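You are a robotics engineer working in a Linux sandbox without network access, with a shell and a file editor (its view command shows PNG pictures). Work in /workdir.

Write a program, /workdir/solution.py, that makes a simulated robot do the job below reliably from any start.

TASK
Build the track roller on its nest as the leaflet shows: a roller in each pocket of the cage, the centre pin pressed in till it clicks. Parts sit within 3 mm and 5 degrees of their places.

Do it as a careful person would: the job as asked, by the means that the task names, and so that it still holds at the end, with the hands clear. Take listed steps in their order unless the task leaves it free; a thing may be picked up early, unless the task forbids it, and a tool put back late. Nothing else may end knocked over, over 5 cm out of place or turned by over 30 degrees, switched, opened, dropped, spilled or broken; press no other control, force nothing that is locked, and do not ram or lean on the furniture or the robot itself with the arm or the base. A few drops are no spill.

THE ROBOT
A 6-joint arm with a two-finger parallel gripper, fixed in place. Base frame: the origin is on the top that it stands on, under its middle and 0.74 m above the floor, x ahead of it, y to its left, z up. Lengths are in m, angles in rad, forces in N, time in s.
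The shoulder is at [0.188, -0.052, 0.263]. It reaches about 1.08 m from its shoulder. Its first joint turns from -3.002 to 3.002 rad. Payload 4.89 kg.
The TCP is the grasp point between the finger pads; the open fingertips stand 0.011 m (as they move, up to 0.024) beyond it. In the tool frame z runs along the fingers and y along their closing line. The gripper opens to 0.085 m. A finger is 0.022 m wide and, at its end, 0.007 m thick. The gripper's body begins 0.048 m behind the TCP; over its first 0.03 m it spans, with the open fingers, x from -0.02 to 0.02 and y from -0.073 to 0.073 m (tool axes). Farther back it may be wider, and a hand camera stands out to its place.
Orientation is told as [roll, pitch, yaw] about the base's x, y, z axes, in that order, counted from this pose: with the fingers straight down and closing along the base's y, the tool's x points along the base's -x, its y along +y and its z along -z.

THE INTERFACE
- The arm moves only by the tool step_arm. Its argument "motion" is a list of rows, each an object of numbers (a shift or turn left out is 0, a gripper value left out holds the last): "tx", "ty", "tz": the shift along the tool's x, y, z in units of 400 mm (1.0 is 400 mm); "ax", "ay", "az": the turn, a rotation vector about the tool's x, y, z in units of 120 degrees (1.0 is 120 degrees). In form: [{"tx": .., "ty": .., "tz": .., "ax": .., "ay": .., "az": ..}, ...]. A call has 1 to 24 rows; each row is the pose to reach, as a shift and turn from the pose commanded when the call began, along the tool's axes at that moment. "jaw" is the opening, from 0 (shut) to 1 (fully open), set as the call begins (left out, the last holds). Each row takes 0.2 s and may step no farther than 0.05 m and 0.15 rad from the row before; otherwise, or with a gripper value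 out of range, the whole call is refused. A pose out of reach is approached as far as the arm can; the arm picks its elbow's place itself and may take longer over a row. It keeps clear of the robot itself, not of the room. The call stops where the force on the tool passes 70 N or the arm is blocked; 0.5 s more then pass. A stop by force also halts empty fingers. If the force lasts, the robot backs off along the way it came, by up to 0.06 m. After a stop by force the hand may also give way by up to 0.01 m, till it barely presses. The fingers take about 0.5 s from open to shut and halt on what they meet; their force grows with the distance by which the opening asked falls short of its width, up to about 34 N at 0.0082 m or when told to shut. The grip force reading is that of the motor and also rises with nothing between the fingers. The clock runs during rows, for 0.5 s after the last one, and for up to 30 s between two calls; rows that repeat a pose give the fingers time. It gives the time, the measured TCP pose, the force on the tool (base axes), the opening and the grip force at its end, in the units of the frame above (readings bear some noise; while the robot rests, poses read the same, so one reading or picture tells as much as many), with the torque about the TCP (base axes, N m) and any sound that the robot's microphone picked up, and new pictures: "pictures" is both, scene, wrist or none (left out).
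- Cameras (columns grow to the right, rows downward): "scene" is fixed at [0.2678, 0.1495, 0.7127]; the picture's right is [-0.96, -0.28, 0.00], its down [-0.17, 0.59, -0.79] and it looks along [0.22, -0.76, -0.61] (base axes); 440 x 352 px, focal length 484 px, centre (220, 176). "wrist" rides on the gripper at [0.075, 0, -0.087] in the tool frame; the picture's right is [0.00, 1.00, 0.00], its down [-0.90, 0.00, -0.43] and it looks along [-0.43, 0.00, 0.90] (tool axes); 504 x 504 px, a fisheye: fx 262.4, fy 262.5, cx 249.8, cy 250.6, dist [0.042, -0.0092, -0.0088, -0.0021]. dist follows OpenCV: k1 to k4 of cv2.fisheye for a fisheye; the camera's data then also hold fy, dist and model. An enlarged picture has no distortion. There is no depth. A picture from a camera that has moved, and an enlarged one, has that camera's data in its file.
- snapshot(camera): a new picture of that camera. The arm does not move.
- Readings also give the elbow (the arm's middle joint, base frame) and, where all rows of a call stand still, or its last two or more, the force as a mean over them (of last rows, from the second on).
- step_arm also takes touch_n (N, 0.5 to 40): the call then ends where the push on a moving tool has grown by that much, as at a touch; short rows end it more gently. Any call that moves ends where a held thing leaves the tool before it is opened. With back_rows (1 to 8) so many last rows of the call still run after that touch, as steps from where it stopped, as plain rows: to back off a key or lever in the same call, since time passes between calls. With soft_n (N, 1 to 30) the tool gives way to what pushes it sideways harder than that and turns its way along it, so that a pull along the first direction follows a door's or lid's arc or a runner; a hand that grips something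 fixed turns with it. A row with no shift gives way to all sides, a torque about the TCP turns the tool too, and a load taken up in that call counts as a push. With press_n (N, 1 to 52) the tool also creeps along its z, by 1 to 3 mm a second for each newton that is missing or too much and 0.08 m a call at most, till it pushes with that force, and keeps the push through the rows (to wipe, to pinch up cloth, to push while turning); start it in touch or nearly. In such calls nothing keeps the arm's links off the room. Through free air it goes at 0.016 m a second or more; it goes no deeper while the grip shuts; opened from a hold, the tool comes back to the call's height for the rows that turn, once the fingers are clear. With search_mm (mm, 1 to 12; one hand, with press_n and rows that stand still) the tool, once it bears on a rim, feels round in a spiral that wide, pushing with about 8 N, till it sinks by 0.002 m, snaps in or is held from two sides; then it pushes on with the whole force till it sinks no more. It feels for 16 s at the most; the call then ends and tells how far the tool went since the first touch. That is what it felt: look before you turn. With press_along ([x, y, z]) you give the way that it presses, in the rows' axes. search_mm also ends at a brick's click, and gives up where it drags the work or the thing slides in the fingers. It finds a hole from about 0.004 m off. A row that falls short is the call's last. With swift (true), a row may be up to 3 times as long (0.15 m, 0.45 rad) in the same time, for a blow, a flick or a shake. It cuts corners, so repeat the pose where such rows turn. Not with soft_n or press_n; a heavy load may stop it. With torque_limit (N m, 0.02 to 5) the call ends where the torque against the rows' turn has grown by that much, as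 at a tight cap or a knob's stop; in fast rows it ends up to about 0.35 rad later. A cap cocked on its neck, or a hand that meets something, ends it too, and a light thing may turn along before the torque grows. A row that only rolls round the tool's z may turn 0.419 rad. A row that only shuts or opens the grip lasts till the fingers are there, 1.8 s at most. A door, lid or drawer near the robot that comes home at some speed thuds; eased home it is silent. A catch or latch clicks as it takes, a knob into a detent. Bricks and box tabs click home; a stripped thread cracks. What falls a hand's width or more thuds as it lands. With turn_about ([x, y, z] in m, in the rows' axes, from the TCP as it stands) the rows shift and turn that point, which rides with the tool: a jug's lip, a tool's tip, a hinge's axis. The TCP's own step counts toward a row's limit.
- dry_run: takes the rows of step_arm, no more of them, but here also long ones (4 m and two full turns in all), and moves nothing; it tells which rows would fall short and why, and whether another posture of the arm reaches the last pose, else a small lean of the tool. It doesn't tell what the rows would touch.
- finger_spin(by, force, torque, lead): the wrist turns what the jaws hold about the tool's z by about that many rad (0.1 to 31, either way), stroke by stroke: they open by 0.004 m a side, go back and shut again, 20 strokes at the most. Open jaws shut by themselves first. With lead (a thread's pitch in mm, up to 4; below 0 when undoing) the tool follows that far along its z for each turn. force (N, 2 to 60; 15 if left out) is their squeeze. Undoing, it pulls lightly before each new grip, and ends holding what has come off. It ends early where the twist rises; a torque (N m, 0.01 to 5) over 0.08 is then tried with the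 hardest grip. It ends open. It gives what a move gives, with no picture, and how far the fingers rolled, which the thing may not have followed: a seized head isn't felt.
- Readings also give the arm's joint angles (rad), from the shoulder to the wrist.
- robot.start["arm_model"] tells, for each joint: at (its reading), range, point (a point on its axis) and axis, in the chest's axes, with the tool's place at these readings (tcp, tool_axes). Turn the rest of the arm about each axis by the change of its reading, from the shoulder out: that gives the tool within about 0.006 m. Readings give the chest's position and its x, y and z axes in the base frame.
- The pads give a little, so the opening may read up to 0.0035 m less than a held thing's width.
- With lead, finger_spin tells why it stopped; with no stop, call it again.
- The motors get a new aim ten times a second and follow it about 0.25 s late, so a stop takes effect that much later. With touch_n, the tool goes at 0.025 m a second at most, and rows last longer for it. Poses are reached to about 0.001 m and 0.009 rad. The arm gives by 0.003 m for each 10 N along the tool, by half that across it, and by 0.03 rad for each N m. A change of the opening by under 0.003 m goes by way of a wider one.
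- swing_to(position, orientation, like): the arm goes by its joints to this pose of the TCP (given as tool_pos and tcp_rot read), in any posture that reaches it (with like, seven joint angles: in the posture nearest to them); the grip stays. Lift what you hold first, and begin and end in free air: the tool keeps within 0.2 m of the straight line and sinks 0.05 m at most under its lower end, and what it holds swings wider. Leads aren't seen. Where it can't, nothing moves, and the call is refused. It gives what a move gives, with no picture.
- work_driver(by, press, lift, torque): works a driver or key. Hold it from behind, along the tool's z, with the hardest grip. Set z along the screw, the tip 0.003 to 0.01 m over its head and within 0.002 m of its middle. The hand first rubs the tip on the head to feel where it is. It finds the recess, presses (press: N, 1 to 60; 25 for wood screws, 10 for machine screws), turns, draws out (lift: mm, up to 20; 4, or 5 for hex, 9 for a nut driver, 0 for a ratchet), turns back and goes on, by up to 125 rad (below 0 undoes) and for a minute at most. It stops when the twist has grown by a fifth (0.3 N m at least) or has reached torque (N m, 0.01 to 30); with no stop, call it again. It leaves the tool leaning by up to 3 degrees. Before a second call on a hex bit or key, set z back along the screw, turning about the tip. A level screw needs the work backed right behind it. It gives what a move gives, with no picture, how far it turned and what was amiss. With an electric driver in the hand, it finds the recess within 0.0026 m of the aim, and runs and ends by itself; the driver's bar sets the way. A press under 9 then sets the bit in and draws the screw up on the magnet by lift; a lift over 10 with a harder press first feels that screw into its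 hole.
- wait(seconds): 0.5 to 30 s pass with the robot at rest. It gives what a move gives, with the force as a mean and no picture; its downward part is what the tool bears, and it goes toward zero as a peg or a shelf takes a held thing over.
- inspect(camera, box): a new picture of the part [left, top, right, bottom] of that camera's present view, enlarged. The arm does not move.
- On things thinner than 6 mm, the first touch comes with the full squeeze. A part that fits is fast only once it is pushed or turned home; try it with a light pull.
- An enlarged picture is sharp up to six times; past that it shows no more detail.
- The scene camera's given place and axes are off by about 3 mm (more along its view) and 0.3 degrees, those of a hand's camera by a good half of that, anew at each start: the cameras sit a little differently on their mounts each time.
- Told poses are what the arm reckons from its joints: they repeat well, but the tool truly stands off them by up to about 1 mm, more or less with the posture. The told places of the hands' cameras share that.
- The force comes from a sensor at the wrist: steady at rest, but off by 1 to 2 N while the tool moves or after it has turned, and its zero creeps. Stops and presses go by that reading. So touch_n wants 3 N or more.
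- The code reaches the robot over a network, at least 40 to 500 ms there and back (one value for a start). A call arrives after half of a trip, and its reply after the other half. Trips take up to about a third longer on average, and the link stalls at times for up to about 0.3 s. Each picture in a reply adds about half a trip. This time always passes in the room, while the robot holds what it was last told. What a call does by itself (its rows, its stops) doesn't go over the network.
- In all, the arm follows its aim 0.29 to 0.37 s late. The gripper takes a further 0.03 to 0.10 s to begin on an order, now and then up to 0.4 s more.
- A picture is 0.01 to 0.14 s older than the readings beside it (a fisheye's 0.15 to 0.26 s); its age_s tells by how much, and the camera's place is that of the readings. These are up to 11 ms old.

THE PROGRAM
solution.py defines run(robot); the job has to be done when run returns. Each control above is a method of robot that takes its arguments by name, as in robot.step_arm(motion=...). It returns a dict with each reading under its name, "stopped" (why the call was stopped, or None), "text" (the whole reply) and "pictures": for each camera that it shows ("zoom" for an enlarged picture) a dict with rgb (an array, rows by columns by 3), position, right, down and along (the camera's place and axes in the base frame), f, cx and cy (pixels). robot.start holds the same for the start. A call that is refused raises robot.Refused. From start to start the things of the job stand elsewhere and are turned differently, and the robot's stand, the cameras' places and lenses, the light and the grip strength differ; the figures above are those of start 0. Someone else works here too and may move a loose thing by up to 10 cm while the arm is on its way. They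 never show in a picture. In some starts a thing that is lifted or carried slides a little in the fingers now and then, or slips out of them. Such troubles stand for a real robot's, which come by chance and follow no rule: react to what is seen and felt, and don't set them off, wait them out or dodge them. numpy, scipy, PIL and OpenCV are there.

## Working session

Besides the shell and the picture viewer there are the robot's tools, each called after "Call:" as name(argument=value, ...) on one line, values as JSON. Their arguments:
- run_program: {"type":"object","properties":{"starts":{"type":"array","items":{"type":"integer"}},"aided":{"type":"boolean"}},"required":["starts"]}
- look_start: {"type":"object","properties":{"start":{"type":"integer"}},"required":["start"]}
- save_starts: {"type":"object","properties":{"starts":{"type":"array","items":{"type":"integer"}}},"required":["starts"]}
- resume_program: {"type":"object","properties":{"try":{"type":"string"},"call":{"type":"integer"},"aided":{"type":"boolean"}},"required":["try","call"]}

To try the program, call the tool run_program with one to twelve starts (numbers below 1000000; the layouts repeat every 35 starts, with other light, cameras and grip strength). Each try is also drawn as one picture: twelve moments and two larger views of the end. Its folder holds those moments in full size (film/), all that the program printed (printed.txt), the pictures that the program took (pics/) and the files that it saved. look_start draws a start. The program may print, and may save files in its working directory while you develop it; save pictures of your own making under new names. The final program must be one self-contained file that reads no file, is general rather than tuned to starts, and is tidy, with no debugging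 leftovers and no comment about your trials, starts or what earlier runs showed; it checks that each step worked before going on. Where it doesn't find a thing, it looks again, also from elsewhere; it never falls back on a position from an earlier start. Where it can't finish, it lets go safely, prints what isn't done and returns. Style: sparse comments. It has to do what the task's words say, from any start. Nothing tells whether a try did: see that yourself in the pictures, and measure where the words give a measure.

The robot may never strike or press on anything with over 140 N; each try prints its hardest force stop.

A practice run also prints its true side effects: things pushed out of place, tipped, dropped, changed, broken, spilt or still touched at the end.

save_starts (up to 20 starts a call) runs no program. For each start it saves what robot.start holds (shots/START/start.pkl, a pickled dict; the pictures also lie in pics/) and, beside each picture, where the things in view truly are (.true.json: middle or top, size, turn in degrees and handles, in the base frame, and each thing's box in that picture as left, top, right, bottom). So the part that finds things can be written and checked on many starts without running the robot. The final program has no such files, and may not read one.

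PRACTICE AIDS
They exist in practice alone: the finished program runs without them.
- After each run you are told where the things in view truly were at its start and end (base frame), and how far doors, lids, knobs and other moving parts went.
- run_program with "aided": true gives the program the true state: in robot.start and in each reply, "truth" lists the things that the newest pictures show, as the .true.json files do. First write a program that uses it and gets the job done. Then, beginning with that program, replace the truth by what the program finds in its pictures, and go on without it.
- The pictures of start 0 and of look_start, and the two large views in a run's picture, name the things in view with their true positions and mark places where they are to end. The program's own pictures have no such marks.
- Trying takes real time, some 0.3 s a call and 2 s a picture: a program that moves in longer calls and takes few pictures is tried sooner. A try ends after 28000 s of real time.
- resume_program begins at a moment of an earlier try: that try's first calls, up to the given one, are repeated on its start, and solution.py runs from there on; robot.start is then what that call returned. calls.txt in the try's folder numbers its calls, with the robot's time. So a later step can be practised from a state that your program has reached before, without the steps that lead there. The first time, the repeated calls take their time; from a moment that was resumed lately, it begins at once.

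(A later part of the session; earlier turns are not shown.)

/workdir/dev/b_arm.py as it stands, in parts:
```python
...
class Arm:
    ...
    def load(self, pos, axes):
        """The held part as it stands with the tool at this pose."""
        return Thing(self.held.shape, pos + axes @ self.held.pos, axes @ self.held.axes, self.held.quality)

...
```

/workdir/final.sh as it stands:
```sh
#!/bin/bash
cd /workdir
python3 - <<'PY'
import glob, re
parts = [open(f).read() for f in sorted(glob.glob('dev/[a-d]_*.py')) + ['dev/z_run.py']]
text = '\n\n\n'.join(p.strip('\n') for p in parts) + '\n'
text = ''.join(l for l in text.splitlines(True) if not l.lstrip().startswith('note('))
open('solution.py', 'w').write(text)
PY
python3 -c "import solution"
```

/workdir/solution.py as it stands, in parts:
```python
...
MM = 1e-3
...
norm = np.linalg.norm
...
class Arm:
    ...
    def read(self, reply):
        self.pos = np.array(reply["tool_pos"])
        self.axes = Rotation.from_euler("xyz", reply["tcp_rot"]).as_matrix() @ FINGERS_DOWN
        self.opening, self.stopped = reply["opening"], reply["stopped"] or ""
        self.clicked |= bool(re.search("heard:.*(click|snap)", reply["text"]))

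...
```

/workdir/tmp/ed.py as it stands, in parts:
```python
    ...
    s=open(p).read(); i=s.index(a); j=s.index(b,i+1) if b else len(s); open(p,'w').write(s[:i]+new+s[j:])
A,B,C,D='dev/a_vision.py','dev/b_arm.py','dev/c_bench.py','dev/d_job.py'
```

```bash
cd /workdir && sed -n 1012,1020p solution.py; grep -n "#" solution.py; grep -n "face = \|rise = \|lean = " solution.py
```

```text
    def plausible(self, thing, depth=MM):
        """Whether there is room for a thing, and it has not been reached for in vain too often."""
        tries = [t for t in self.phantoms
                 if t.shape is thing.shape and norm(t.middle - thing.middle) < 5 * MM and abs(t.tilt - thing.tilt) < 0.3]
        if len(tries) > 4 or sum(t.margin < 0.12 for t in tries) > 1:
            return False
        return not any(thing.overlaps(other, depth) for other in self.certain(thing.shape) + [self.leaflet])

78:# ---------------------------------------------------------------- shapes
88:        self.chance = 0.3 + 1 / radius  # the quality of fit that mere clutter can reach
289:# ---------------------------------------------------------------- seeing
470:    # Trying all small shifts first keeps a bevel's two edges from being mixed up.
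569:# ---------------------------------------------------------------- the arm
775:# ---------------------------------------------------------------- the bench
1163:# ---------------------------------------------------------------- the job
1481:            # The pads are wider than the gap between two rollers: they pass one neighbour by
1482:            # gripping off their middle, but have to stay above two.
1149:        rise = arm.pos[2] - tip_length(0) - self.nest.top[2]
1248:        options, surface = [], part.surface
1315:        lean = standing_lean(arm.held.axes[:, 2])
1318:            lean = standing_lean(arm.aim_axes[2])
1320:                lean = max(lean - np.pi / 2, LEAN_BACK - 0.1)
1521:        face = circle(2.5 * MM)
```

```bash
cd /workdir && python3 - <<'EOF'
def sub(path, old, new):
    s = open(path).read(); assert s.count(old) == 1, (path, old, s.count(old)); open(path, 'w').write(s.replace(old, new))
sub('dev/c_bench.py', '''        tries = [t for t in self.phantoms
                 if t.shape is thing.shape and norm(t.middle - thing.middle) < 5 * MM and abs(t.tilt - thing.tilt) < 0.3]
''', '''        tries = [t for t in self.phantoms if t.shape is thing.shape
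                 and norm(t.middle - thing.middle) < 5 * MM and abs(t.tilt - thing.tilt) < 0.3]
''')
EOF
./final.sh && awk 'length>120{print FNR}' solution.py; md5sum solution.py; cp solution.py tmp/final_1.py
```

```text
db5dfe3be45773d2f7c119e5496ebebf  solution.py
```

Call:
run_program(starts=[100,101,102,103,104,105,106,107,108,109,110,111], aided=false)

```text
start 100: the program ran to its end; ended at 532 s after 317 calls; force stops 0; side effects: none; picture: runs/032_start100/film.png
truly, at the start (base frame, m): stepped side plate middle [0.709, -0.577, 0.005], turned 75.0 degrees; roller cage middle [0.802, -0.525, 0.005], turned 106.0 degrees; inner ring middle [0.738, -0.442, 0.01], turned 0.0 degrees; outer ring middle [0.652, -0.507, 0.011], turned 40.0 degrees; flat side plate middle [0.804, -0.354, 0.004], turned -56.0 degrees; bearing roller middle [0.452, -0.308, 0.009], turned 162.0 degrees; bearing roller middle [0.685, -0.213, 0.009], turned -157.0 degrees; bearing roller middle [0.391, -0.228, 0.009], turned 91.0 degrees; bearing roller middle [0.483, -0.07, 0.009], turned -169.0 degrees; bearing roller middle [0.597, -0.437, 0.009], turned -101.0 degrees; bearing roller middle [0.74, -0.38, 0.009], turned 149.0 degrees; bearing roller middle [0.402, -0.349, 0.009], turned 126.0 degrees; bearing roller middle [0.795, -0.278, 0.009], turned -114.0 degrees; centre pin middle [0.57, -0.356, 0.022], turned 56.0 degrees; spacer sleeve middle [0.333, -0.047, 0.006], turned -45.0 degrees; belt pulley middle [0.387, -0.009, 0.007], turned -45.0 degrees
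truly, at the end (base frame, m): stepped side plate middle [0.666, -0.324, 0.029], turned -150.0 degrees; outer ring middle [0.667, -0.324, 0.043], turned 40.0 degrees; flat side plate middle [0.666, -0.324, 0.059], turned -12.0 degrees; centre pin middle [0.666, -0.324, 0.051], turned 101.0 degrees; leaflet middle [0.9, -0.164, 0.133], turned -40.0 degrees
The track roller is built and its centre pin is home.

start 101: the program ran to its end; ended at 614 s after 319 calls; force stops 0; side effects: none; picture: runs/032_start101/film.png
truly, at the start (base frame, m): stepped side plate middle [1.002, -0.042, 0.005], turned -151.0 degrees; roller cage middle [0.894, 0.079, 0.005], turned 104.0 degrees; inner ring middle [0.816, 0.188, 0.01], turned 160.0 degrees; outer ring middle [0.909, -0.002, 0.011], turned 76.0 degrees; flat side plate middle [0.691, -0.017, 0.004], turned -38.0 degrees; bearing roller middle [0.839, 0.049, 0.009], turned -173.0 degrees; bearing roller middle [0.623, -0.07, 0.009], turned 45.0 degrees; bearing roller middle [0.689, 0.193, 0.009], turned 103.0 degrees; bearing roller middle [0.754, 0.005, 0.009], turned 131.0 degrees; bearing roller middle [0.691, -0.125, 0.009], turned -96.0 degrees; bearing roller middle [0.836, -0.056, 0.009], turned -164.0 degrees; bearing roller middle [0.821, -0.117, 0.009], turned -119.0 degrees; bearing roller middle [0.507, -0.038, 0.009], turned 115.0 degrees; centre pin middle [0.507, 0.114, 0.022], turned 53.0 degrees; leaflet middle [0.696, 0.384, 0.133], turned -10.0 degrees; end cap middle [0.265, 0.247, 0.007], turned 0.0 degrees
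truly, at the end (base frame, m): stepped side plate middle [0.75, 0.092, 0.029], turned 74.0 degrees; outer ring middle [0.749, 0.092, 0.043], turned 76.0 degrees; flat side plate middle [0.75, 0.092, 0.059], turned -38.0 degrees; centre pin middle [0.75, 0.092, 0.051], turned 142.0 degrees; leaflet middle [0.696, 0.384, 0.133], turned -10.0 degrees
The track roller is built and its centre pin is home.

start 102: the program ran to its end; ended at 697 s after 336 calls; force stops 0; side effects: none; picture: runs/032_start102/film.png
truly, at the start (base frame, m): stepped side plate middle [0.69, -0.641, 0.005], turned -100.0 degrees; roller cage middle [0.598, -0.687, 0.005], turned -69.0 degrees; inner ring middle [0.562, -0.379, 0.01], turned 158.0 degrees; outer ring middle [0.896, -0.565, 0.011], turned 15.0 degrees; flat side plate middle [0.732, -0.522, 0.004], turned 56.0 degrees; bearing roller middle [0.513, -0.44, 0.009], turned -18.0 degrees; bearing roller middle [0.29, -0.323, 0.009], turned -138.0 degrees; bearing roller middle [0.545, -0.268, 0.009], turned 129.0 degrees; bearing roller middle [0.464, -0.288, 0.009], turned -111.0 degrees; bearing roller middle [0.518, -0.402, 0.009], turned -117.0 degrees; bearing roller middle [0.654, -0.556, 0.009], turned -83.0 degrees; bearing roller middle [0.364, -0.39, 0.009], turned -119.0 degrees; bearing roller middle [0.398, -0.482, 0.009], turned 85.0 degrees; centre pin middle [0.539, -0.565, 0.022], turned -86.0 degrees; end cap middle [0.362, -0.013, 0.007], turned -45.0 degrees; nylon roller middle [0.321, -0.078, 0.01], turned -45.0 degrees
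truly, at the end (base frame, m): stepped side plate middle [0.596, -0.465, 0.029], turned 35.0 degrees; outer ring middle [0.597, -0.464, 0.043], turned -14.0 degrees; flat side plate middle [0.596, -0.465, 0.059], turned 102.0 degrees; centre pin middle [0.596, -0.465, 0.051], turned -40.0 degrees; leaflet middle [0.771, -0.271, 0.133], turned -38.0 degrees
The track roller is built and its centre pin is home.

start 103: the program ran to its end; ended at 703 s after 335 calls; force stops 0; side effects: none; picture: runs/032_start103/film.png
truly, at the start (base frame, m): stepped side plate middle [0.389, -0.332, 0.005], turned 105.0 degrees; roller cage middle [0.559, -0.367, 0.005], turned 37.0 degrees; inner ring middle [0.271, -0.199, 0.01], turned -21.0 degrees; outer ring middle [0.234, -0.401, 0.011], turned -116.0 degrees; flat side plate middle [0.294, -0.528, 0.004], turned -84.0 degrees; bearing roller middle [0.546, -0.496, 0.009], turned -171.0 degrees; bearing roller middle [0.451, -0.582, 0.009], turned 87.0 degrees; bearing roller middle [0.328, -0.454, 0.009], turned 21.0 degrees; bearing roller middle [0.435, -0.379, 0.009], turned -119.0 degrees; bearing roller middle [0.485, -0.419, 0.009], turned -147.0 degrees; bearing roller middle [0.414, -0.593, 0.009], turned -128.0 degrees; bearing roller middle [0.684, -0.46, 0.009], turned -27.0 degrees; bearing roller middle [0.668, -0.653, 0.009], turned -71.0 degrees; centre pin middle [0.591, -0.669, 0.022], turned 117.0 degrees
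truly, at the end (base frame, m): stepped side plate middle [0.43, -0.489, 0.029], turned 105.0 degrees; outer ring middle [0.43, -0.49, 0.043], turned -71.0 degrees; flat side plate middle [0.43, -0.489, 0.059], turned -84.0 degrees; centre pin middle [0.43, -0.489, 0.051], turned -169.0 degrees; leaflet middle [0.248, -0.71, 0.133], turned 134.0 degrees
With 0 of 14 parts fitted, the fingers missed the stepped side plate.
With 13 of 14 parts fitted, the centre pin slipped out.
The track roller is built and its centre pin is home.

start 104: the program ran to its end; ended at 569 s after 329 calls; force stops 0; side effects: none; picture: runs/032_start104/film.png
truly, at the start (base frame, m): stepped side plate middle [0.95, 0.015, 0.005], turned 18.0 degrees; roller cage middle [0.97, 0.198, 0.005], turned 82.0 degrees; inner ring middle [0.67, -0.098, 0.01], turned -110.0 degrees; outer ring middle [1.066, -0.032, 0.011], turned -77.0 degrees; flat side plate middle [0.774, 0.007, 0.004], turned -13.0 degrees; bearing roller middle [0.44, -0.032, 0.009], turned 144.0 degrees; bearing roller middle [0.632, -0.046, 0.009], turned 121.0 degrees; bearing roller middle [0.508, -0.019, 0.009], turned 8.0 degrees; bearing roller middle [0.53, 0.13, 0.009], turned 27.0 degrees; bearing roller middle [0.785, -0.074, 0.009], turned 151.0 degrees; bearing roller middle [0.65, 0.209, 0.009], turned 117.0 degrees; bearing roller middle [0.857, -0.043, 0.009], turned -52.0 degrees; bearing roller middle [0.761, 0.177, 0.009], turned 93.0 degrees; centre pin middle [0.639, 0.052, 0.022], turned 54.0 degrees; belt pulley middle [0.33, 0.117, 0.007], turned 0.0 degrees; leaflet middle [0.691, 0.348, 0.133], turned -5.0 degrees
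truly, at the end (base frame, m): stepped side plate middle [0.75, 0.092, 0.029], turned -110.0 degrees; outer ring middle [0.751, 0.093, 0.043], turned -31.0 degrees; flat side plate middle [0.75, 0.092, 0.059], turned 31.0 degrees; centre pin middle [0.75, 0.092, 0.051], turned 100.0 degrees; leaflet middle [0.691, 0.348, 0.133], turned -5.0 degrees
With 0 of 14 parts fitted, the stepped side plate slid in the fingers.
With 0 of 14 parts fitted, the stepped side plate slipped out.
The track roller is built and its centre pin is home.

start 105: the program ran to its end; ended at 581 s after 355 calls; force stops 0; side effects: none; picture: runs/032_start105/film.png
truly, at the start (base frame, m): stepped side plate middle [0.403, -0.756, 0.005], turned -64.0 degrees; roller cage middle [0.335, -0.403, 0.005], turned 64.0 degrees; inner ring middle [0.646, -0.593, 0.01], turned 57.0 degrees; outer ring middle [0.468, -0.56, 0.011], turned 67.0 degrees; flat side plate middle [0.242, -0.465, 0.004], turned -33.0 degrees; bearing roller middle [0.404, -0.581, 0.009], turned -65.0 degrees; bearing roller middle [0.557, -0.687, 0.009], turned 177.0 degrees; bearing roller middle [0.448, -0.847, 0.009], turned 152.0 degrees; bearing roller middle [0.606, -0.842, 0.009], turned -158.0 degrees; bearing roller middle [0.552, -0.596, 0.009], turned -97.0 degrees; bearing roller middle [0.375, -0.694, 0.009], turned 166.0 degrees; bearing roller middle [0.523, -0.873, 0.009], turned -31.0 degrees; bearing roller middle [0.307, -0.569, 0.009], turned -20.0 degrees; centre pin middle [0.333, -0.664, 0.022], turned 113.0 degrees; leaflet middle [0.209, -0.801, 0.133], turned 136.0 degrees
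truly, at the end (base frame, m): stepped side plate middle [0.466, -0.666, 0.029], turned 116.0 degrees; outer ring middle [0.466, -0.666, 0.043], turned 112.0 degrees; flat side plate middle [0.466, -0.666, 0.059], turned 57.0 degrees; centre pin middle [0.466, -0.666, 0.051], turned 157.0 degrees; leaflet middle [0.209, -0.801, 0.133], turned 136.0 degrees
The track roller is built and its centre pin is home.

start 106: the program ran to its end; ended at 542 s after 312 calls; force stops 0; side effects: none; picture: runs/032_start106/film.png
truly, at the start (base frame, m): stepped side plate middle [0.64, -0.309, 0.005], turned -54.0 degrees; roller cage middle [0.522, -0.506, 0.005], turned -21.0 degrees; inner ring middle [0.603, -0.584, 0.01], turned 160.0 degrees; outer ring middle [0.728, -0.593, 0.011], turned 132.0 degrees; flat side plate middle [0.648, -0.488, 0.004], turned -84.0 degrees; bearing roller middle [0.46, -0.224, 0.009], turned -178.0 degrees; bearing roller middle [0.532, -0.315, 0.009], turned -179.0 degrees; bearing roller middle [0.299, -0.3, 0.009], turned -80.0 degrees; bearing roller middle [0.483, -0.468, 0.009], turned 134.0 degrees; bearing roller middle [0.428, -0.524, 0.009], turned -46.0 degrees; bearing roller middle [0.478, -0.142, 0.009], turned -142.0 degrees; bearing roller middle [0.438, -0.409, 0.009], turned -173.0 degrees; bearing roller middle [0.489, -0.4, 0.009], turned -121.0 degrees; centre pin middle [0.354, -0.364, 0.022], turned -64.0 degrees
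truly, at the end (base frame, m): stepped side plate middle [0.596, -0.394, 0.029], turned -100.0 degrees; outer ring middle [0.596, -0.394, 0.043], turned -139.0 degrees; flat side plate middle [0.596, -0.394, 0.059], turned -85.0 degrees; centre pin middle [0.596, -0.395, 0.052], turned 25.0 degrees; leaflet middle [0.823, -0.223, 0.133], turned -55.0 degrees
With 1 of 14 parts fitted, the fingers missed the roller cage.
The track roller is built and its centre pin is home.

start 107: the program ran to its end; ended at 585 s after 319 calls; force stops 0; side effects: none; picture: runs/032_start107/film.png
truly, at the start (base frame, m): stepped side plate middle [0.658, -0.285, 0.005], turned 119.0 degrees; roller cage middle [0.473, -0.442, 0.005], turned -178.0 degrees; inner ring middle [0.599, -0.66, 0.01], turned 148.0 degrees; outer ring middle [0.799, -0.443, 0.011], turned -7.0 degrees; flat side plate middle [0.784, -0.665, 0.004], turned 115.0 degrees; bearing roller middle [0.547, -0.461, 0.009], turned 147.0 degrees; bearing roller middle [0.521, -0.519, 0.009], turned -24.0 degrees; bearing roller middle [0.51, -0.308, 0.009], turned 34.0 degrees; bearing roller middle [0.783, -0.371, 0.009], turned 134.0 degrees; bearing roller middle [0.548, -0.506, 0.009], turned -123.0 degrees; bearing roller middle [0.562, -0.266, 0.009], turned -55.0 degrees; bearing roller middle [0.589, -0.579, 0.009], turned 54.0 degrees; centre pin middle [0.689, -0.475, 0.022], turned -43.0 degrees; spacer sleeve middle [0.262, -0.118, 0.006], turned -45.0 degrees
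truly, at the end (base frame, m): stepped side plate middle [0.595, -0.395, 0.029], turned -15.0 degrees; outer ring middle [0.596, -0.395, 0.043], turned 38.0 degrees; flat side plate middle [0.595, -0.395, 0.059], turned -155.0 degrees; centre pin middle [0.595, -0.395, 0.051], turned -43.0 degrees; leaflet middle [0.783, -0.171, 0.133], turned -46.0 degrees
With 0 of 14 parts fitted, the centre pin is not where it was.
The track roller is built and its centre pin is home.

start 108: the program ran to its end; ended at 582 s after 324 calls; force stops 0; side effects: none; picture: runs/032_start108/film.png
truly, at the start (base frame, m): stepped side plate middle [0.685, -0.572, 0.005], turned -145.0 degrees; roller cage middle [0.831, -0.366, 0.005], turned -62.0 degrees; inner ring middle [0.516, -0.34, 0.01], turned 96.0 degrees; outer ring middle [0.927, -0.474, 0.011], turned 55.0 degrees; flat side plate middle [0.75, -0.425, 0.004], turned -2.0 degrees; bearing roller middle [0.625, -0.211, 0.009], turned 168.0 degrees; bearing roller middle [0.577, -0.429, 0.009], turned 96.0 degrees; bearing roller middle [0.591, -0.265, 0.009], turned -103.0 degrees; bearing roller middle [0.583, -0.469, 0.009], turned -167.0 degrees; bearing roller middle [0.415, -0.369, 0.009], turned 66.0 degrees; bearing roller middle [0.477, -0.405, 0.009], turned -65.0 degrees; bearing roller middle [0.561, -0.374, 0.009], turned 98.0 degrees; bearing roller middle [0.626, -0.106, 0.009], turned 45.0 degrees; centre pin middle [0.59, -0.079, 0.022], turned -133.0 degrees; belt pulley middle [0.387, -0.009, 0.007], turned -45.0 degrees; nylon roller middle [0.392, 0.064, 0.01], turned -45.0 degrees
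truly, at the end (base frame, m): stepped side plate middle [0.666, -0.324, 0.029], turned 34.0 degrees; outer ring middle [0.667, -0.324, 0.043], turned 145.0 degrees; flat side plate middle [0.666, -0.324, 0.059], turned -2.0 degrees; centre pin middle [0.666, -0.324, 0.051], turned -87.0 degrees; leaflet middle [0.814, -0.084, 0.133], turned -41.0 degrees
The track roller is built and its centre pin is home.

start 109: the program ran to its end; ended at 773 s after 378 calls; force stops 0; side effects: none; picture: runs/032_start109/film.png
truly, at the start (base frame, m): stepped side plate middle [0.404, -0.348, 0.005], turned 10.0 degrees; roller cage middle [0.455, -0.479, 0.005], turned 138.0 degrees; inner ring middle [0.567, -0.257, 0.01], turned -133.0 degrees; outer ring middle [0.71, -0.342, 0.011], turned 119.0 degrees; flat side plate middle [0.511, -0.542, 0.004], turned 149.0 degrees; bearing roller middle [0.757, -0.444, 0.009], turned -47.0 degrees; bearing roller middle [0.689, -0.579, 0.009], turned -32.0 degrees; bearing roller middle [0.868, -0.66, 0.009], turned 174.0 degrees; bearing roller middle [0.936, -0.557, 0.009], turned -38.0 degrees; bearing roller middle [0.547, -0.601, 0.009], turned 153.0 degrees; bearing roller middle [0.632, -0.702, 0.009], turned -127.0 degrees; bearing roller middle [0.843, -0.526, 0.009], turned -146.0 degrees; bearing roller middle [0.601, -0.335, 0.009], turned -132.0 degrees; centre pin middle [0.768, -0.493, 0.022], turned 12.0 degrees; blue cloth middle [0.509, 0.233, 0.048], its own corners [[0.394, 0.243, 0.047], [0.474, 0.129, 0.035], [0.579, 0.239, 0.057], [0.501, 0.357, 0.035]], 38% lying open
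truly, at the end (base frame, m): stepped side plate middle [0.607, -0.524, 0.029], turned -170.0 degrees; outer ring middle [0.608, -0.524, 0.043], turned 164.0 degrees; flat side plate middle [0.607, -0.525, 0.059], turned -166.0 degrees; centre pin middle [0.607, -0.524, 0.051], turned 56.0 degrees; leaflet middle [0.449, -0.748, 0.133], turned 137.0 degrees
With 0 of 14 parts fitted, the fingers missed the roller.
The track roller is built and its centre pin is home.

start 110: the program ran to its end; ended at 579 s after 344 calls; force stops 0; side effects: none; picture: runs/032_start110/film.png
truly, at the start (base frame, m): stepped side plate middle [0.908, -0.069, 0.005], turned 3.0 degrees; roller cage middle [0.955, 0.085, 0.005], turned 150.0 degrees; inner ring middle [0.806, 0.179, 0.01], turned 174.0 degrees; outer ring middle [0.778, -0.024, 0.011], turned -28.0 degrees; flat side plate middle [0.88, 0.188, 0.004], turned -48.0 degrees; bearing roller middle [0.726, -0.113, 0.009], turned -123.0 degrees; bearing roller middle [0.705, -0.042, 0.009], turned -10.0 degrees; bearing roller middle [0.464, 0.036, 0.009], turned 116.0 degrees; bearing roller middle [0.884, 0.116, 0.009], turned -130.0 degrees; bearing roller middle [0.663, -0.021, 0.009], turned -122.0 degrees; bearing roller middle [0.676, 0.012, 0.009], turned 162.0 degrees; bearing roller middle [0.761, 0.19, 0.009], turned -88.0 degrees; bearing roller middle [0.842, 0.099, 0.009], turned -145.0 degrees; centre pin middle [0.655, -0.095, 0.022], turned -61.0 degrees; spacer sleeve middle [0.319, 0.052, 0.006], turned 0.0 degrees; belt pulley middle [0.33, 0.117, 0.007], turned 0.0 degrees
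truly, at the end (base frame, m): stepped side plate middle [0.75, 0.092, 0.029], turned 48.0 degrees; outer ring middle [0.75, 0.092, 0.043], turned 16.0 degrees; flat side plate middle [0.75, 0.092, 0.059], turned 65.0 degrees; centre pin middle [0.75, 0.092, 0.051], turned -16.0 degrees; leaflet middle [0.72, 0.355, 0.133], turned 2.0 degrees
With 8 of 14 parts fitted, the roller slipped out.
With 12 of 14 parts fitted, the flat side plate slipped out.
With 12 of 14 parts fitted, the flat side plate slipped out.
The track roller is built and its centre pin is home.

start 111: the program ran to its end; ended at 618 s after 360 calls; force stops 0; side effects: none; picture: runs/032_start111/film.png
truly, at the start (base frame, m): stepped side plate middle [0.626, -0.393, 0.005], turned 110.0 degrees; roller cage middle [0.689, -0.563, 0.005], turned -55.0 degrees; inner ring middle [0.629, -0.493, 0.01], turned -54.0 degrees; outer ring middle [0.835, -0.41, 0.011], turned -173.0 degrees; flat side plate middle [0.739, -0.287, 0.004], turned 179.0 degrees; bearing roller middle [0.551, -0.365, 0.009], turned 150.0 degrees; bearing roller middle [0.431, -0.087, 0.009], turned 141.0 degrees; bearing roller middle [0.459, -0.107, 0.009], turned -66.0 degrees; bearing roller middle [0.486, -0.317, 0.009], turned 164.0 degrees; bearing roller middle [0.382, -0.04, 0.009], turned -13.0 degrees; bearing roller middle [0.43, -0.366, 0.009], turned 61.0 degrees; centre pin middle [0.443, -0.028, 0.022], turned 142.0 degrees
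truly, at the end (base frame, m): outer ring middle [0.596, -0.252, 0.043], turned -128.0 degrees; flat side plate middle [0.596, -0.253, 0.059], turned -136.0 degrees; centre pin middle [0.596, -0.253, 0.051], turned 142.0 degrees; leaflet middle [0.752, -0.009, 0.133], turned -33.0 degrees
With 1 of 14 parts fitted, the roller cage slid in the fingers.
With 8 of 14 parts fitted, the fingers missed the roller.
The track roller is built and its centre pin is home.
```

```bash
cd /workdir; ls runs/032_start106; ls runs/032_start106/pics | tail -24; tail -25 runs/032_start106/calls.txt | cut -c1-260; for s in 100 101 102 103 104 105 106 107 108 109 110 111; do echo $s $(grep -ci "snap\b\|click" runs/032_start$s/calls.txt); done
```

```text
calls.txt
film
film.png
pics
printed.txt
solution.py
312_zoom.json
312_zoom.png
314_zoom.json
314_zoom.png
316_zoom.json
316_zoom.png
322_zoom.json
322_zoom.png
325_zoom.json
325_zoom.png
332_zoom.json
332_zoom.png
334_zoom.json
334_zoom.png
337_zoom.json
337_zoom.png
341_zoom.json
341_zoom.png
344_zoom.json
344_zoom.png
354_zoom.json
354_zoom.png
356_zoom.json
356_zoom.png
288 497.1 s step_arm
289 497.2 s inspect
290 498.9 s step_arm
291 499.0 s inspect
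292 502.4 s step_arm
293 502.6 s inspect
294 504.7 s step_arm
295 508.1 s step_arm
296 509.8 s step_arm
297 509.9 s inspect
298 513.1 s step_arm
299 515.9 s step_arm
300 516.1 s inspect
301 518.2 s step_arm
302 520.2 s step_arm
303 522.2 s step_arm
304 527.8 s step_arm
305 531.4 s step_arm
306 533.7 s step_arm
307 535.5 s step_arm
308 537.5 s step_arm
309 537.7 s inspect
310 540.0 s step_arm
311 540.1 s inspect
312 542.1 s step_arm
100 0
101 0
102 0
103 0
104 0
105 0
106 0
107 0
108 0
109 0
110 0
111 0
```

View /workdir/runs/032_start111/film.png

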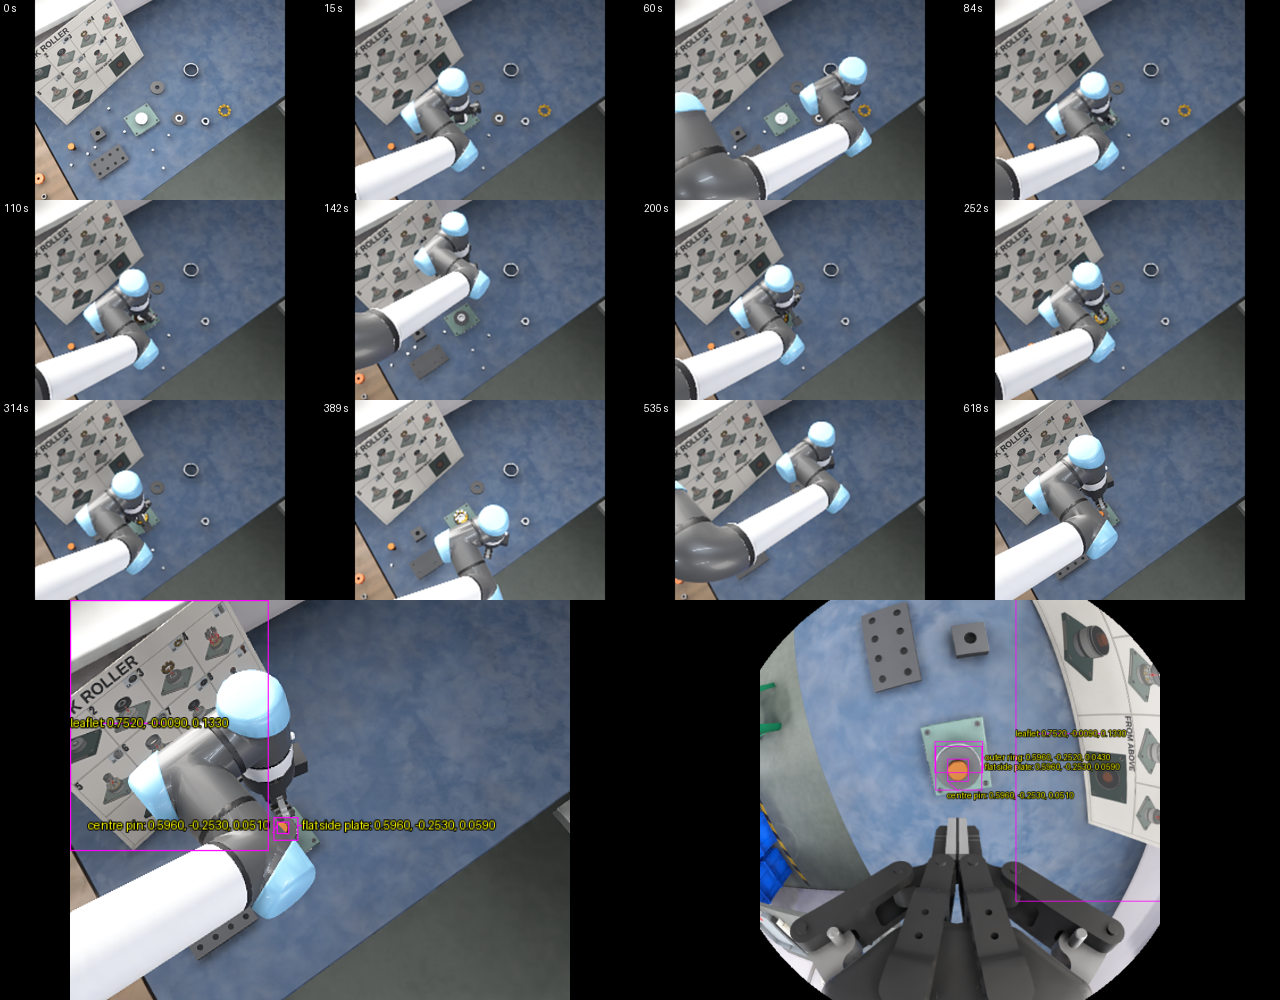

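```bash
cd /workdir && for d in runs/019_* runs/031_*; do echo "== $d"; grep -n "SOUND\|press\|confirm centre\|insert" $d/notes.txt | tail -5 | cut -c1-150; done 2>/dev/null | head -140; for s in 100 101 102 103 104 105 106 107 108 109 110 111; do echo $s $(tail -8 runs/032_start$s/calls.txt | awk '{printf "%s:%s ", $2, substr($4,1,4)}'); done
```

```text
== runs/019_start35
81:522 p78 insert False [0.047 -0.271 -0.680]
86:555 p83 insert True [-0.724 -0.041 -9.514]
87:562 p85 confirm centre pin [0.203 -0.464 9.462] 0.6832 0.0000
88:570 p85 SOUND heard: snap
89:570 p85 press 22 -0.0001 True
== runs/019_start36
85:624 p86 insert False [-0.388 0.063 -0.334]
91:662 p91 insert True [0.138 -1.053 -13.742]
92:670 p93 confirm centre pin [-0.642 -0.841 12.965] 0.7222 0.0000
93:679 p93 SOUND heard: snap
94:679 p93 press 22 -0.0002 True
== runs/019_start37
81:576 p78 insert False [-0.265 0.084 -0.144]
86:616 p83 insert True [-0.189 -0.115 -11.923]
87:624 p85 confirm centre pin [-0.108 -0.052 11.966] 0.8875 0.0000
88:633 p85 SOUND heard: snap
89:633 p85 press 22 0.0001 True
== runs/019_start38
81:524 p81 insert False [-0.558 -0.042 -0.210]
86:564 p86 insert True [-0.389 -0.698 -12.134]
87:572 p88 confirm centre pin [0.541 -0.610 11.803] 0.7387 0.0000
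88:580 p88 SOUND heard: snap
89:580 p88 press 22 -0.0000 True
== runs/019_start39
78:598 p75 insert False [0.083 0.300 0.058]
83:631 p80 insert False [-0.005 -0.189 -0.323]
88:677 p85 SOUND heard: snap
89:677 p85 insert False [-0.405 -0.191 -0.218]
90:687 p87 confirm centre pin [-0.116 -0.375 0.611] 0.8666 0.0000
== runs/019_start40
80:473 p81 confirm centre pin [1.148 0.956 -0.158] 0.1321 0.0000
84:504 p85 insert True [0.161 -0.052 -11.660]
85:512 p87 confirm centre pin [0.416 0.227 11.278] 0.7846 0.0000
86:520 p87 SOUND heard: snap
87:520 p87 press 22 0.0002 True
== runs/019_start41
78:559 p77 insert False [-0.316 -0.037 -0.236]
84:600 p82 insert True [-0.535 -0.023 -10.356]
85:609 p84 confirm centre pin [0.562 -0.398 10.766] 0.5638 0.0000
86:618 p84 SOUND heard: snap
87:618 p84 press 22 0.0001 True
== runs/019_start42
86:575 p82 insert False [-0.339 0.353 -0.326]
91:608 p87 insert True [-0.552 -0.464 -11.148]
92:616 p89 confirm centre pin [0.233 -0.343 11.319] 0.8515 0.0000
93:625 p89 SOUND heard: snap
94:625 p89 press 22 0.0001 True
== runs/019_start43
81:506 p81 insert False [0.068 0.087 -0.057]
86:537 p86 insert True [-0.272 -0.374 -11.506]
87:544 p88 confirm centre pin [0.288 -0.501 11.182] 0.8351 0.0000
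88:552 p88 SOUND heard: snap
89:552 p88 press 22 0.0001 True
== runs/019_start44
81:535 p81 insert False [0.015 -0.145 -0.446]
86:568 p86 insert True [-0.266 0.233 -11.830]
87:575 p88 confirm centre pin [0.901 -0.014 11.810] 0.6985 0.0000
88:583 p88 SOUND heard: snap
89:583 p88 press 22 -0.0000 True
== runs/019_start68
92:736 p92 insert False [-0.160 -0.098 -0.257]
98:786 p97 insert True [-0.420 0.764 -12.005]
99:796 p99 confirm centre pin [0.403 0.134 12.061] 0.8448 0.0000
100:805 p99 SOUND heard: snap
101:805 p99 press 22 0.0001 True
== runs/019_start69
93:642 p89 confirm centre pin [-1.629 -1.140 7.155] 0.0956 0.0000
104:726 p97 insert True [-1.443 0.075 -11.696]
105:734 p99 confirm centre pin [1.546 -0.051 11.692] 0.6352 0.0000
106:743 p99 SOUND heard: snap
107:743 p99 press 22 0.0004 True
== runs/031_start55
131:735 p125 confirm centre pin [-1.165 -0.880 3.280] 0.0947 0.0000
132:739 p127 confirm centre pin [-1.235 -1.913 0.995] 0.0956 0.0000
148:843 p139 SOUND heard: snap
149:843 p139 insert False [-0.496 -0.146 -0.199]
150:850 p141 confirm centre pin [0.453 -0.440 0.468] 0.7883 0.0000
== runs/031_start56
114:730 p115 confirm centre pin [1.585 2.343 0.885] 0.0979 0.0000
118:763 p119 insert True [-0.370 0.070 -10.052]
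119:771 p121 confirm centre pin [0.183 -0.282 10.294] 0.6526 0.0000
120:780 p121 SOUND heard: snap
121:780 p121 press 22 -0.0000 True
== runs/031_start57
127:794 p124 confirm centre pin [1.451 -1.324 5.226] 0.0928 0.0000
131:828 p128 insert True [-0.296 -0.277 -11.969]
132:836 p130 confirm centre pin [-0.479 -0.526 12.094] 0.8621 0.0000
133:844 p130 SOUND heard: snap
134:844 p130 press 22 0.0001 True
== runs/031_start58
129:902 p129 confirm centre pin [-2.091 1.254 5.758] 0.1028 0.0000
133:935 p133 insert True [-0.573 0.174 -10.200]
134:944 p135 confirm centre pin [0.177 -0.140 10.536] 0.6403 0.0000
135:953 p135 SOUND heard: snap
136:953 p135 press 22 0.0003 True
== runs/031_start59
115:812 p114 confirm centre pin [-1.738 0.240 5.631] 0.0887 0.0000
120:849 p120 insert True [-0.015 -0.636 -11.852]
121:857 p122 confirm centre pin [0.613 -0.704 11.249] 0.8669 0.0000
122:866 p122 SOUND heard: snap
123:866 p122 press 22 0.0001 True
== runs/031_start60
144:938 p143 confirm centre pin [0.638 0.546 1.075] 0.1063 0.0000
148:965 p147 insert True [-0.568 0.016 -9.380]
149:973 p149 confirm centre pin [0.250 -0.487 9.515] 0.7452 0.0000
150:982 p149 SOUND heard: snap
151:982 p149 press 22 0.0003 True
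== runs/031_start61
164:1244 p157 confirm centre pin [-0.033 1.610 4.286] 0.0897 0.0000
168:1276 p161 insert True [-0.216 0.005 -10.963]
169:1285 p163 confirm centre pin [0.024 -0.390 11.118] 0.6959 0.0000
170:1295 p163 SOUND heard: snap
171:1295 p163 press 22 0.0001 True
== runs/031_start62
152:895 p143 confirm centre pin [-0.289 -0.749 7.147] 0.0848 0.0000
156:920 p147 insert True [-0.379 -0.219 -11.362]
157:926 p149 confirm centre pin [-0.312 -0.439 11.748] 0.8337 0.0000
158:934 p149 SOUND heard: snap
159:934 p149 press 22 0.0001 True
== runs/031_start63
103:642 p107 confirm centre pin [-1.271 0.846 4.310] 0.0798 0.0000
107:674 p111 insert True [-0.428 -0.474 -8.982]
108:681 p113 confirm centre pin [0.063 -0.097 9.040] 0.7695 0.0000
109:690 p113 SOUND heard: snap
110:690 p113 press 22 0.0000 True
== runs/031_start64
130:788 p126 confirm centre pin [-0.822 0.603 2.268] 0.0587 0.0000
134:821 p130 insert True [-0.538 -0.237 -9.715]
135:828 p132 confirm centre pin [0.133 -0.609 9.934] 0.7006 0.0000
136:838 p132 SOUND heard: snap
137:838 p132 press 22 -0.0001 True
100 518.8:insp 520.8:step 520.8:insp 522.9:step 526.0:step 528.7:step 530.5:step 532.4:step
101 597.5:insp 599.9:step 600.2:insp 602.7:step 606.3:step 609.3:step 611.2:step 613.4:step
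102 680.7:insp 683.1:step 683.5:insp 686.0:step 689.9:step 692.9:step 694.9:step 697.1:step
103 685.1:insp 687.7:step 688.2:insp 690.9:step 694.8:step 697.9:step 700.1:step 702.5:step
104 554.7:insp 556.8:step 557.0:insp 559.1:step 562.0:step 564.8:step 566.5:step 568.5:step
105 566.2:insp 568.4:step 568.4:insp 570.7:step 575.1:step 577.8:step 579.4:step 581.3:step
106 531.4:step 533.7:step 535.5:step 537.5:step 537.7:insp 540.0:step 540.1:insp 542.1:step
107 569.6:insp 571.9:step 572.1:insp 574.4:step 577.9:step 580.8:step 582.6:step 584.7:step
108 567.2:insp 569.4:step 569.5:insp 571.8:step 575.0:step 577.8:step 579.6:step 581.7:step
109 756.6:insp 759.2:step 759.5:insp 762.2:step 765.7:step 768.9:step 770.9:step 773.1:step
110 564.1:insp 566.5:step 566.6:insp 569.0:step 572.2:step 575.1:step 576.9:step 578.9:step
111 604.1:insp 606.1:step 606.3:insp 608.4:step 611.9:step 614.6:step 616.4:step 618.4:step
```

```bash
cd /workdir && cat runs/032_start106/pics/356_zoom.json; cat > tmp/chk.py <<'EOF'
import sys, glob, json, cv2, numpy as np
run, starts = sys.argv[1], sys.argv[2:]
rows=[]
for s in starts:
    fs=sorted(glob.glob(f'runs/{run}_start{s}/pics/*_zoom.png'), key=lambda f:int(f.split('/')[-1].split('_')[0]))
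    J=[json.load(open(f[:-3]+'json')) for f in fs]
    def hit(j,z=0.06):
        p,a=np.array(j['position']),np.array(j['along']); return (p+a*(z-p[2])/a[2])[:2]
    c=hit(J[-1],0.073)
    tops=[f for f,j in zip(fs,J) if np.linalg.norm(np.array(j['position'])[:2]-c)<0.02 and np.linalg.norm(hit(j)-c)<0.02 and j['position'][2]<0.25]
    ims=[cv2.resize(cv2.imread(f),(200,200),interpolation=cv2.INTER_AREA) for f in tops[-3:-2]+fs[-2:]]
    cv2.putText(ims[0],s,(3,16),0,0.6,(0,0,255),2)
    rows.append(np.hstack(ims))
while len(rows)%3: rows.append(rows[0]*0)
cv2.imwrite('tmp/a.png',np.vstack([np.hstack(rows[i:i+3]) for i in range(0,len(rows),3)]))
EOF
python3 tmp/chk.py 032 100 101 102 103 104 105 106 107 108 109 110 111
```

```text
{"position": [0.5962, -0.3942, 0.2252], "right": [0.8234, 0.5674, -0.0012], "down": [0.5127, -0.7432, 0.4299], "along": [0.243, -0.3546, -0.9029], "f": 765.0, "cx": 254.7, "cy": 649.8, "age_s": 0.206}
```

View /workdir/tmp/a.png

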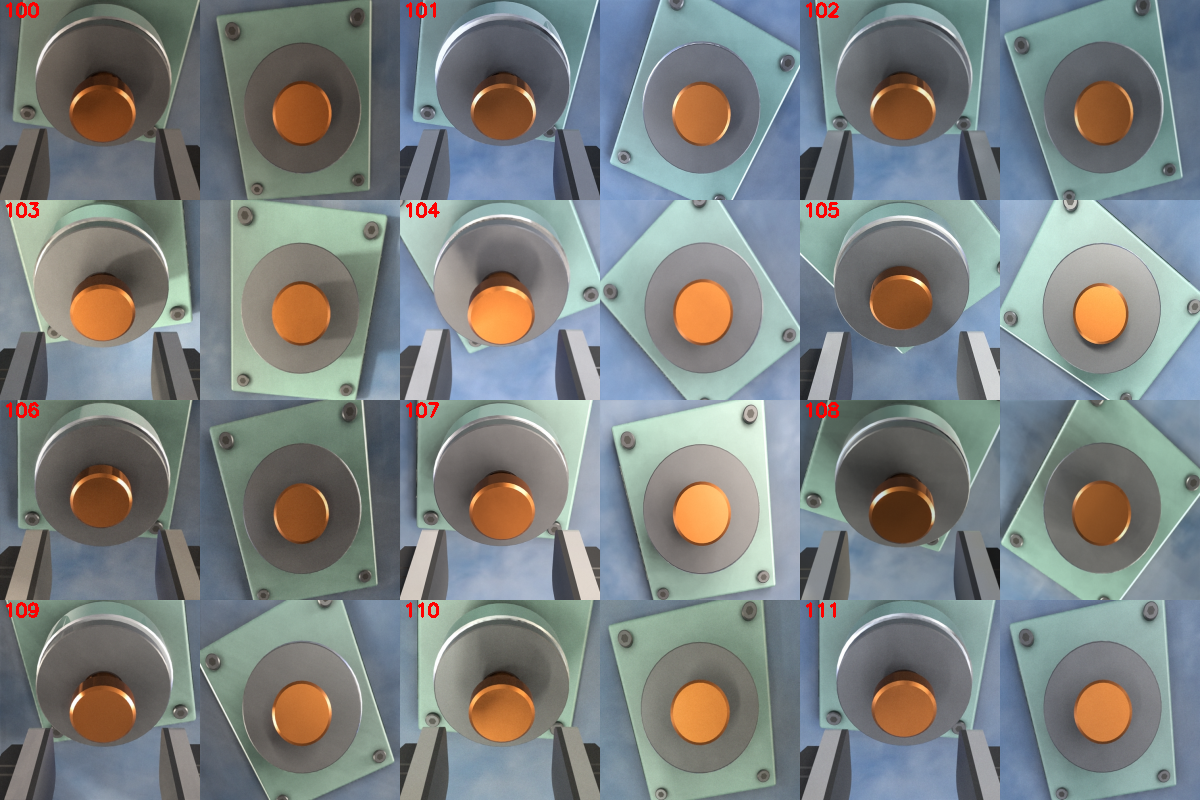

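```bash
cd /workdir && cat > tmp/chk.py <<'EOF'
import sys, glob, json, cv2, numpy as np
run, starts = sys.argv[1], sys.argv[2:]
rows=[]
for s in starts:
    fs=sorted(glob.glob(f'runs/{run}_start{s}/pics/*_zoom.png'), key=lambda f:int(f.split('/')[-1].split('_')[0]))
    J=[json.load(open(f[:-3]+'json')) for f in fs]
    c=np.array(J[-1]['position'])[:2]
    tops=[f for f,j in zip(fs,J) if np.linalg.norm(np.array(j['position'])[:2]-c)<0.004 and j['position'][2]<0.245]
    def brass(f):
        im=cv2.resize(cv2.imread(f),(200,200),interpolation=cv2.INTER_AREA).astype(float)
        y,x=np.mgrid[:200,:200]; r=np.hypot(x-100,(y-108)/1.1)
        return ((im[...,2]>1.5*im[...,0]+5)&(r>35)&(r<50)).sum()
    f=[f for f in tops if brass(f)>150][-1]
    im=cv2.resize(cv2.imread(f),(420,420),interpolation=cv2.INTER_AREA)[75:375,60:360].copy()
    cv2.putText(im,s,(3,16),0,0.6,(0,0,255),2)
    rows.append(im)
while len(rows)%4: rows.append(rows[0]*0)
cv2.imwrite('tmp/a.png',np.vstack([np.hstack(rows[i:i+4]) for i in range(0,len(rows),4)]))
EOF
python3 tmp/chk.py 032 100 101 102 103 104 105 106 107 108 109 110 111
```

```text
(no output)
```

View /workdir/tmp/a.png

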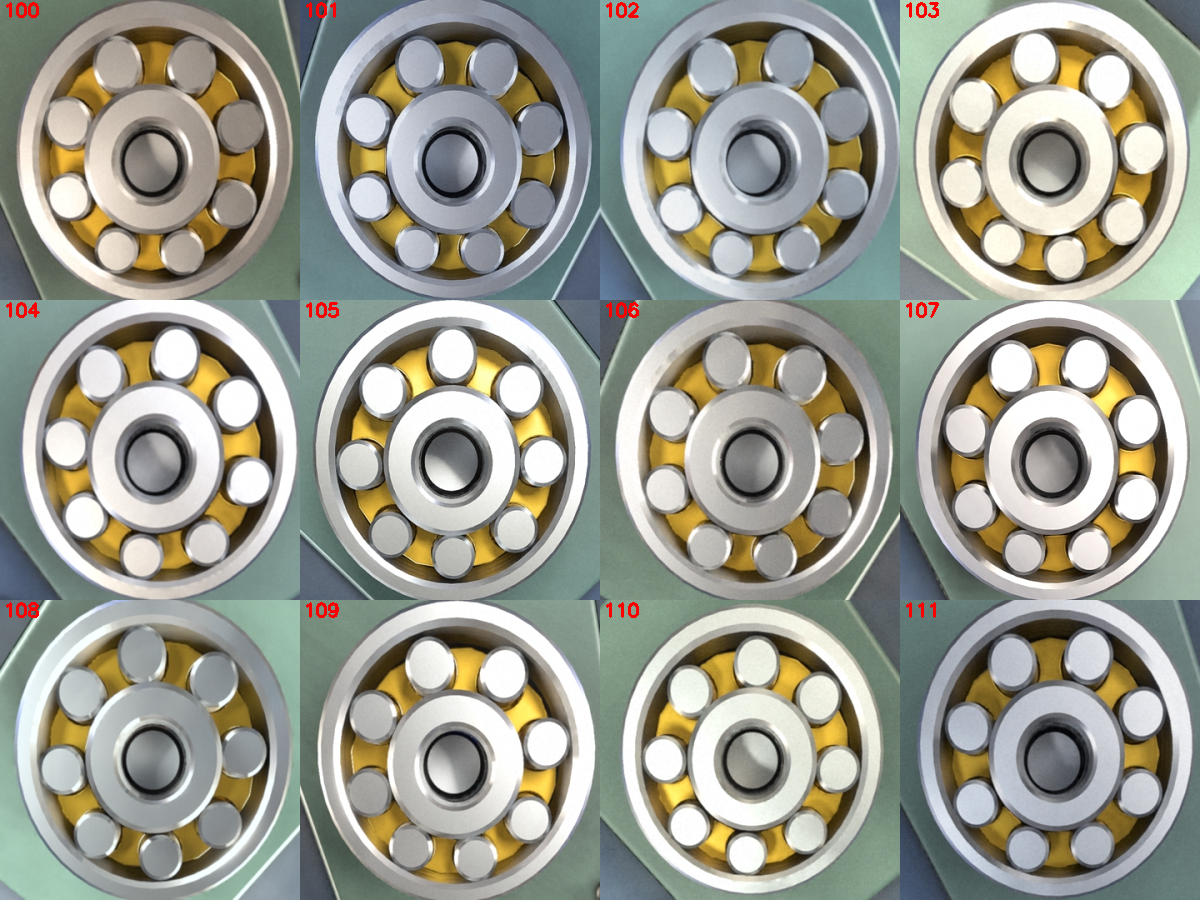

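```bash
cd /workdir && cat > tmp/seq.py <<'EOF'
import sys, glob, cv2, numpy as np
rows=[]; N=8; S=190
for a in sys.argv[1:]:
    run,s,k=a.split(':'); k=int(k)
    fs=sorted(glob.glob(f'runs/{run}_start{s}/pics/*_zoom.png'), key=lambda f:int(f.split('/')[-1].split('_')[0]))
    ims=[]
    for i in range(k,k+N):
        im=cv2.resize(cv2.imread(fs[i]),(S,S),interpolation=cv2.INTER_AREA) if i<len(fs) else np.zeros((S,S,3),np.uint8)
        cv2.putText(im,f'{s}:{i}',(3,14),0,0.5,(0,0,255),1); ims.append(im)
    rows.append(np.hstack(ims))
cv2.imwrite('tmp/a.png',np.vstack(rows))
EOF
python3 tmp/seq.py 032:103:12 032:106:16 032:109:12 032:111:52 032:111:60
```

```text
(no output)
```

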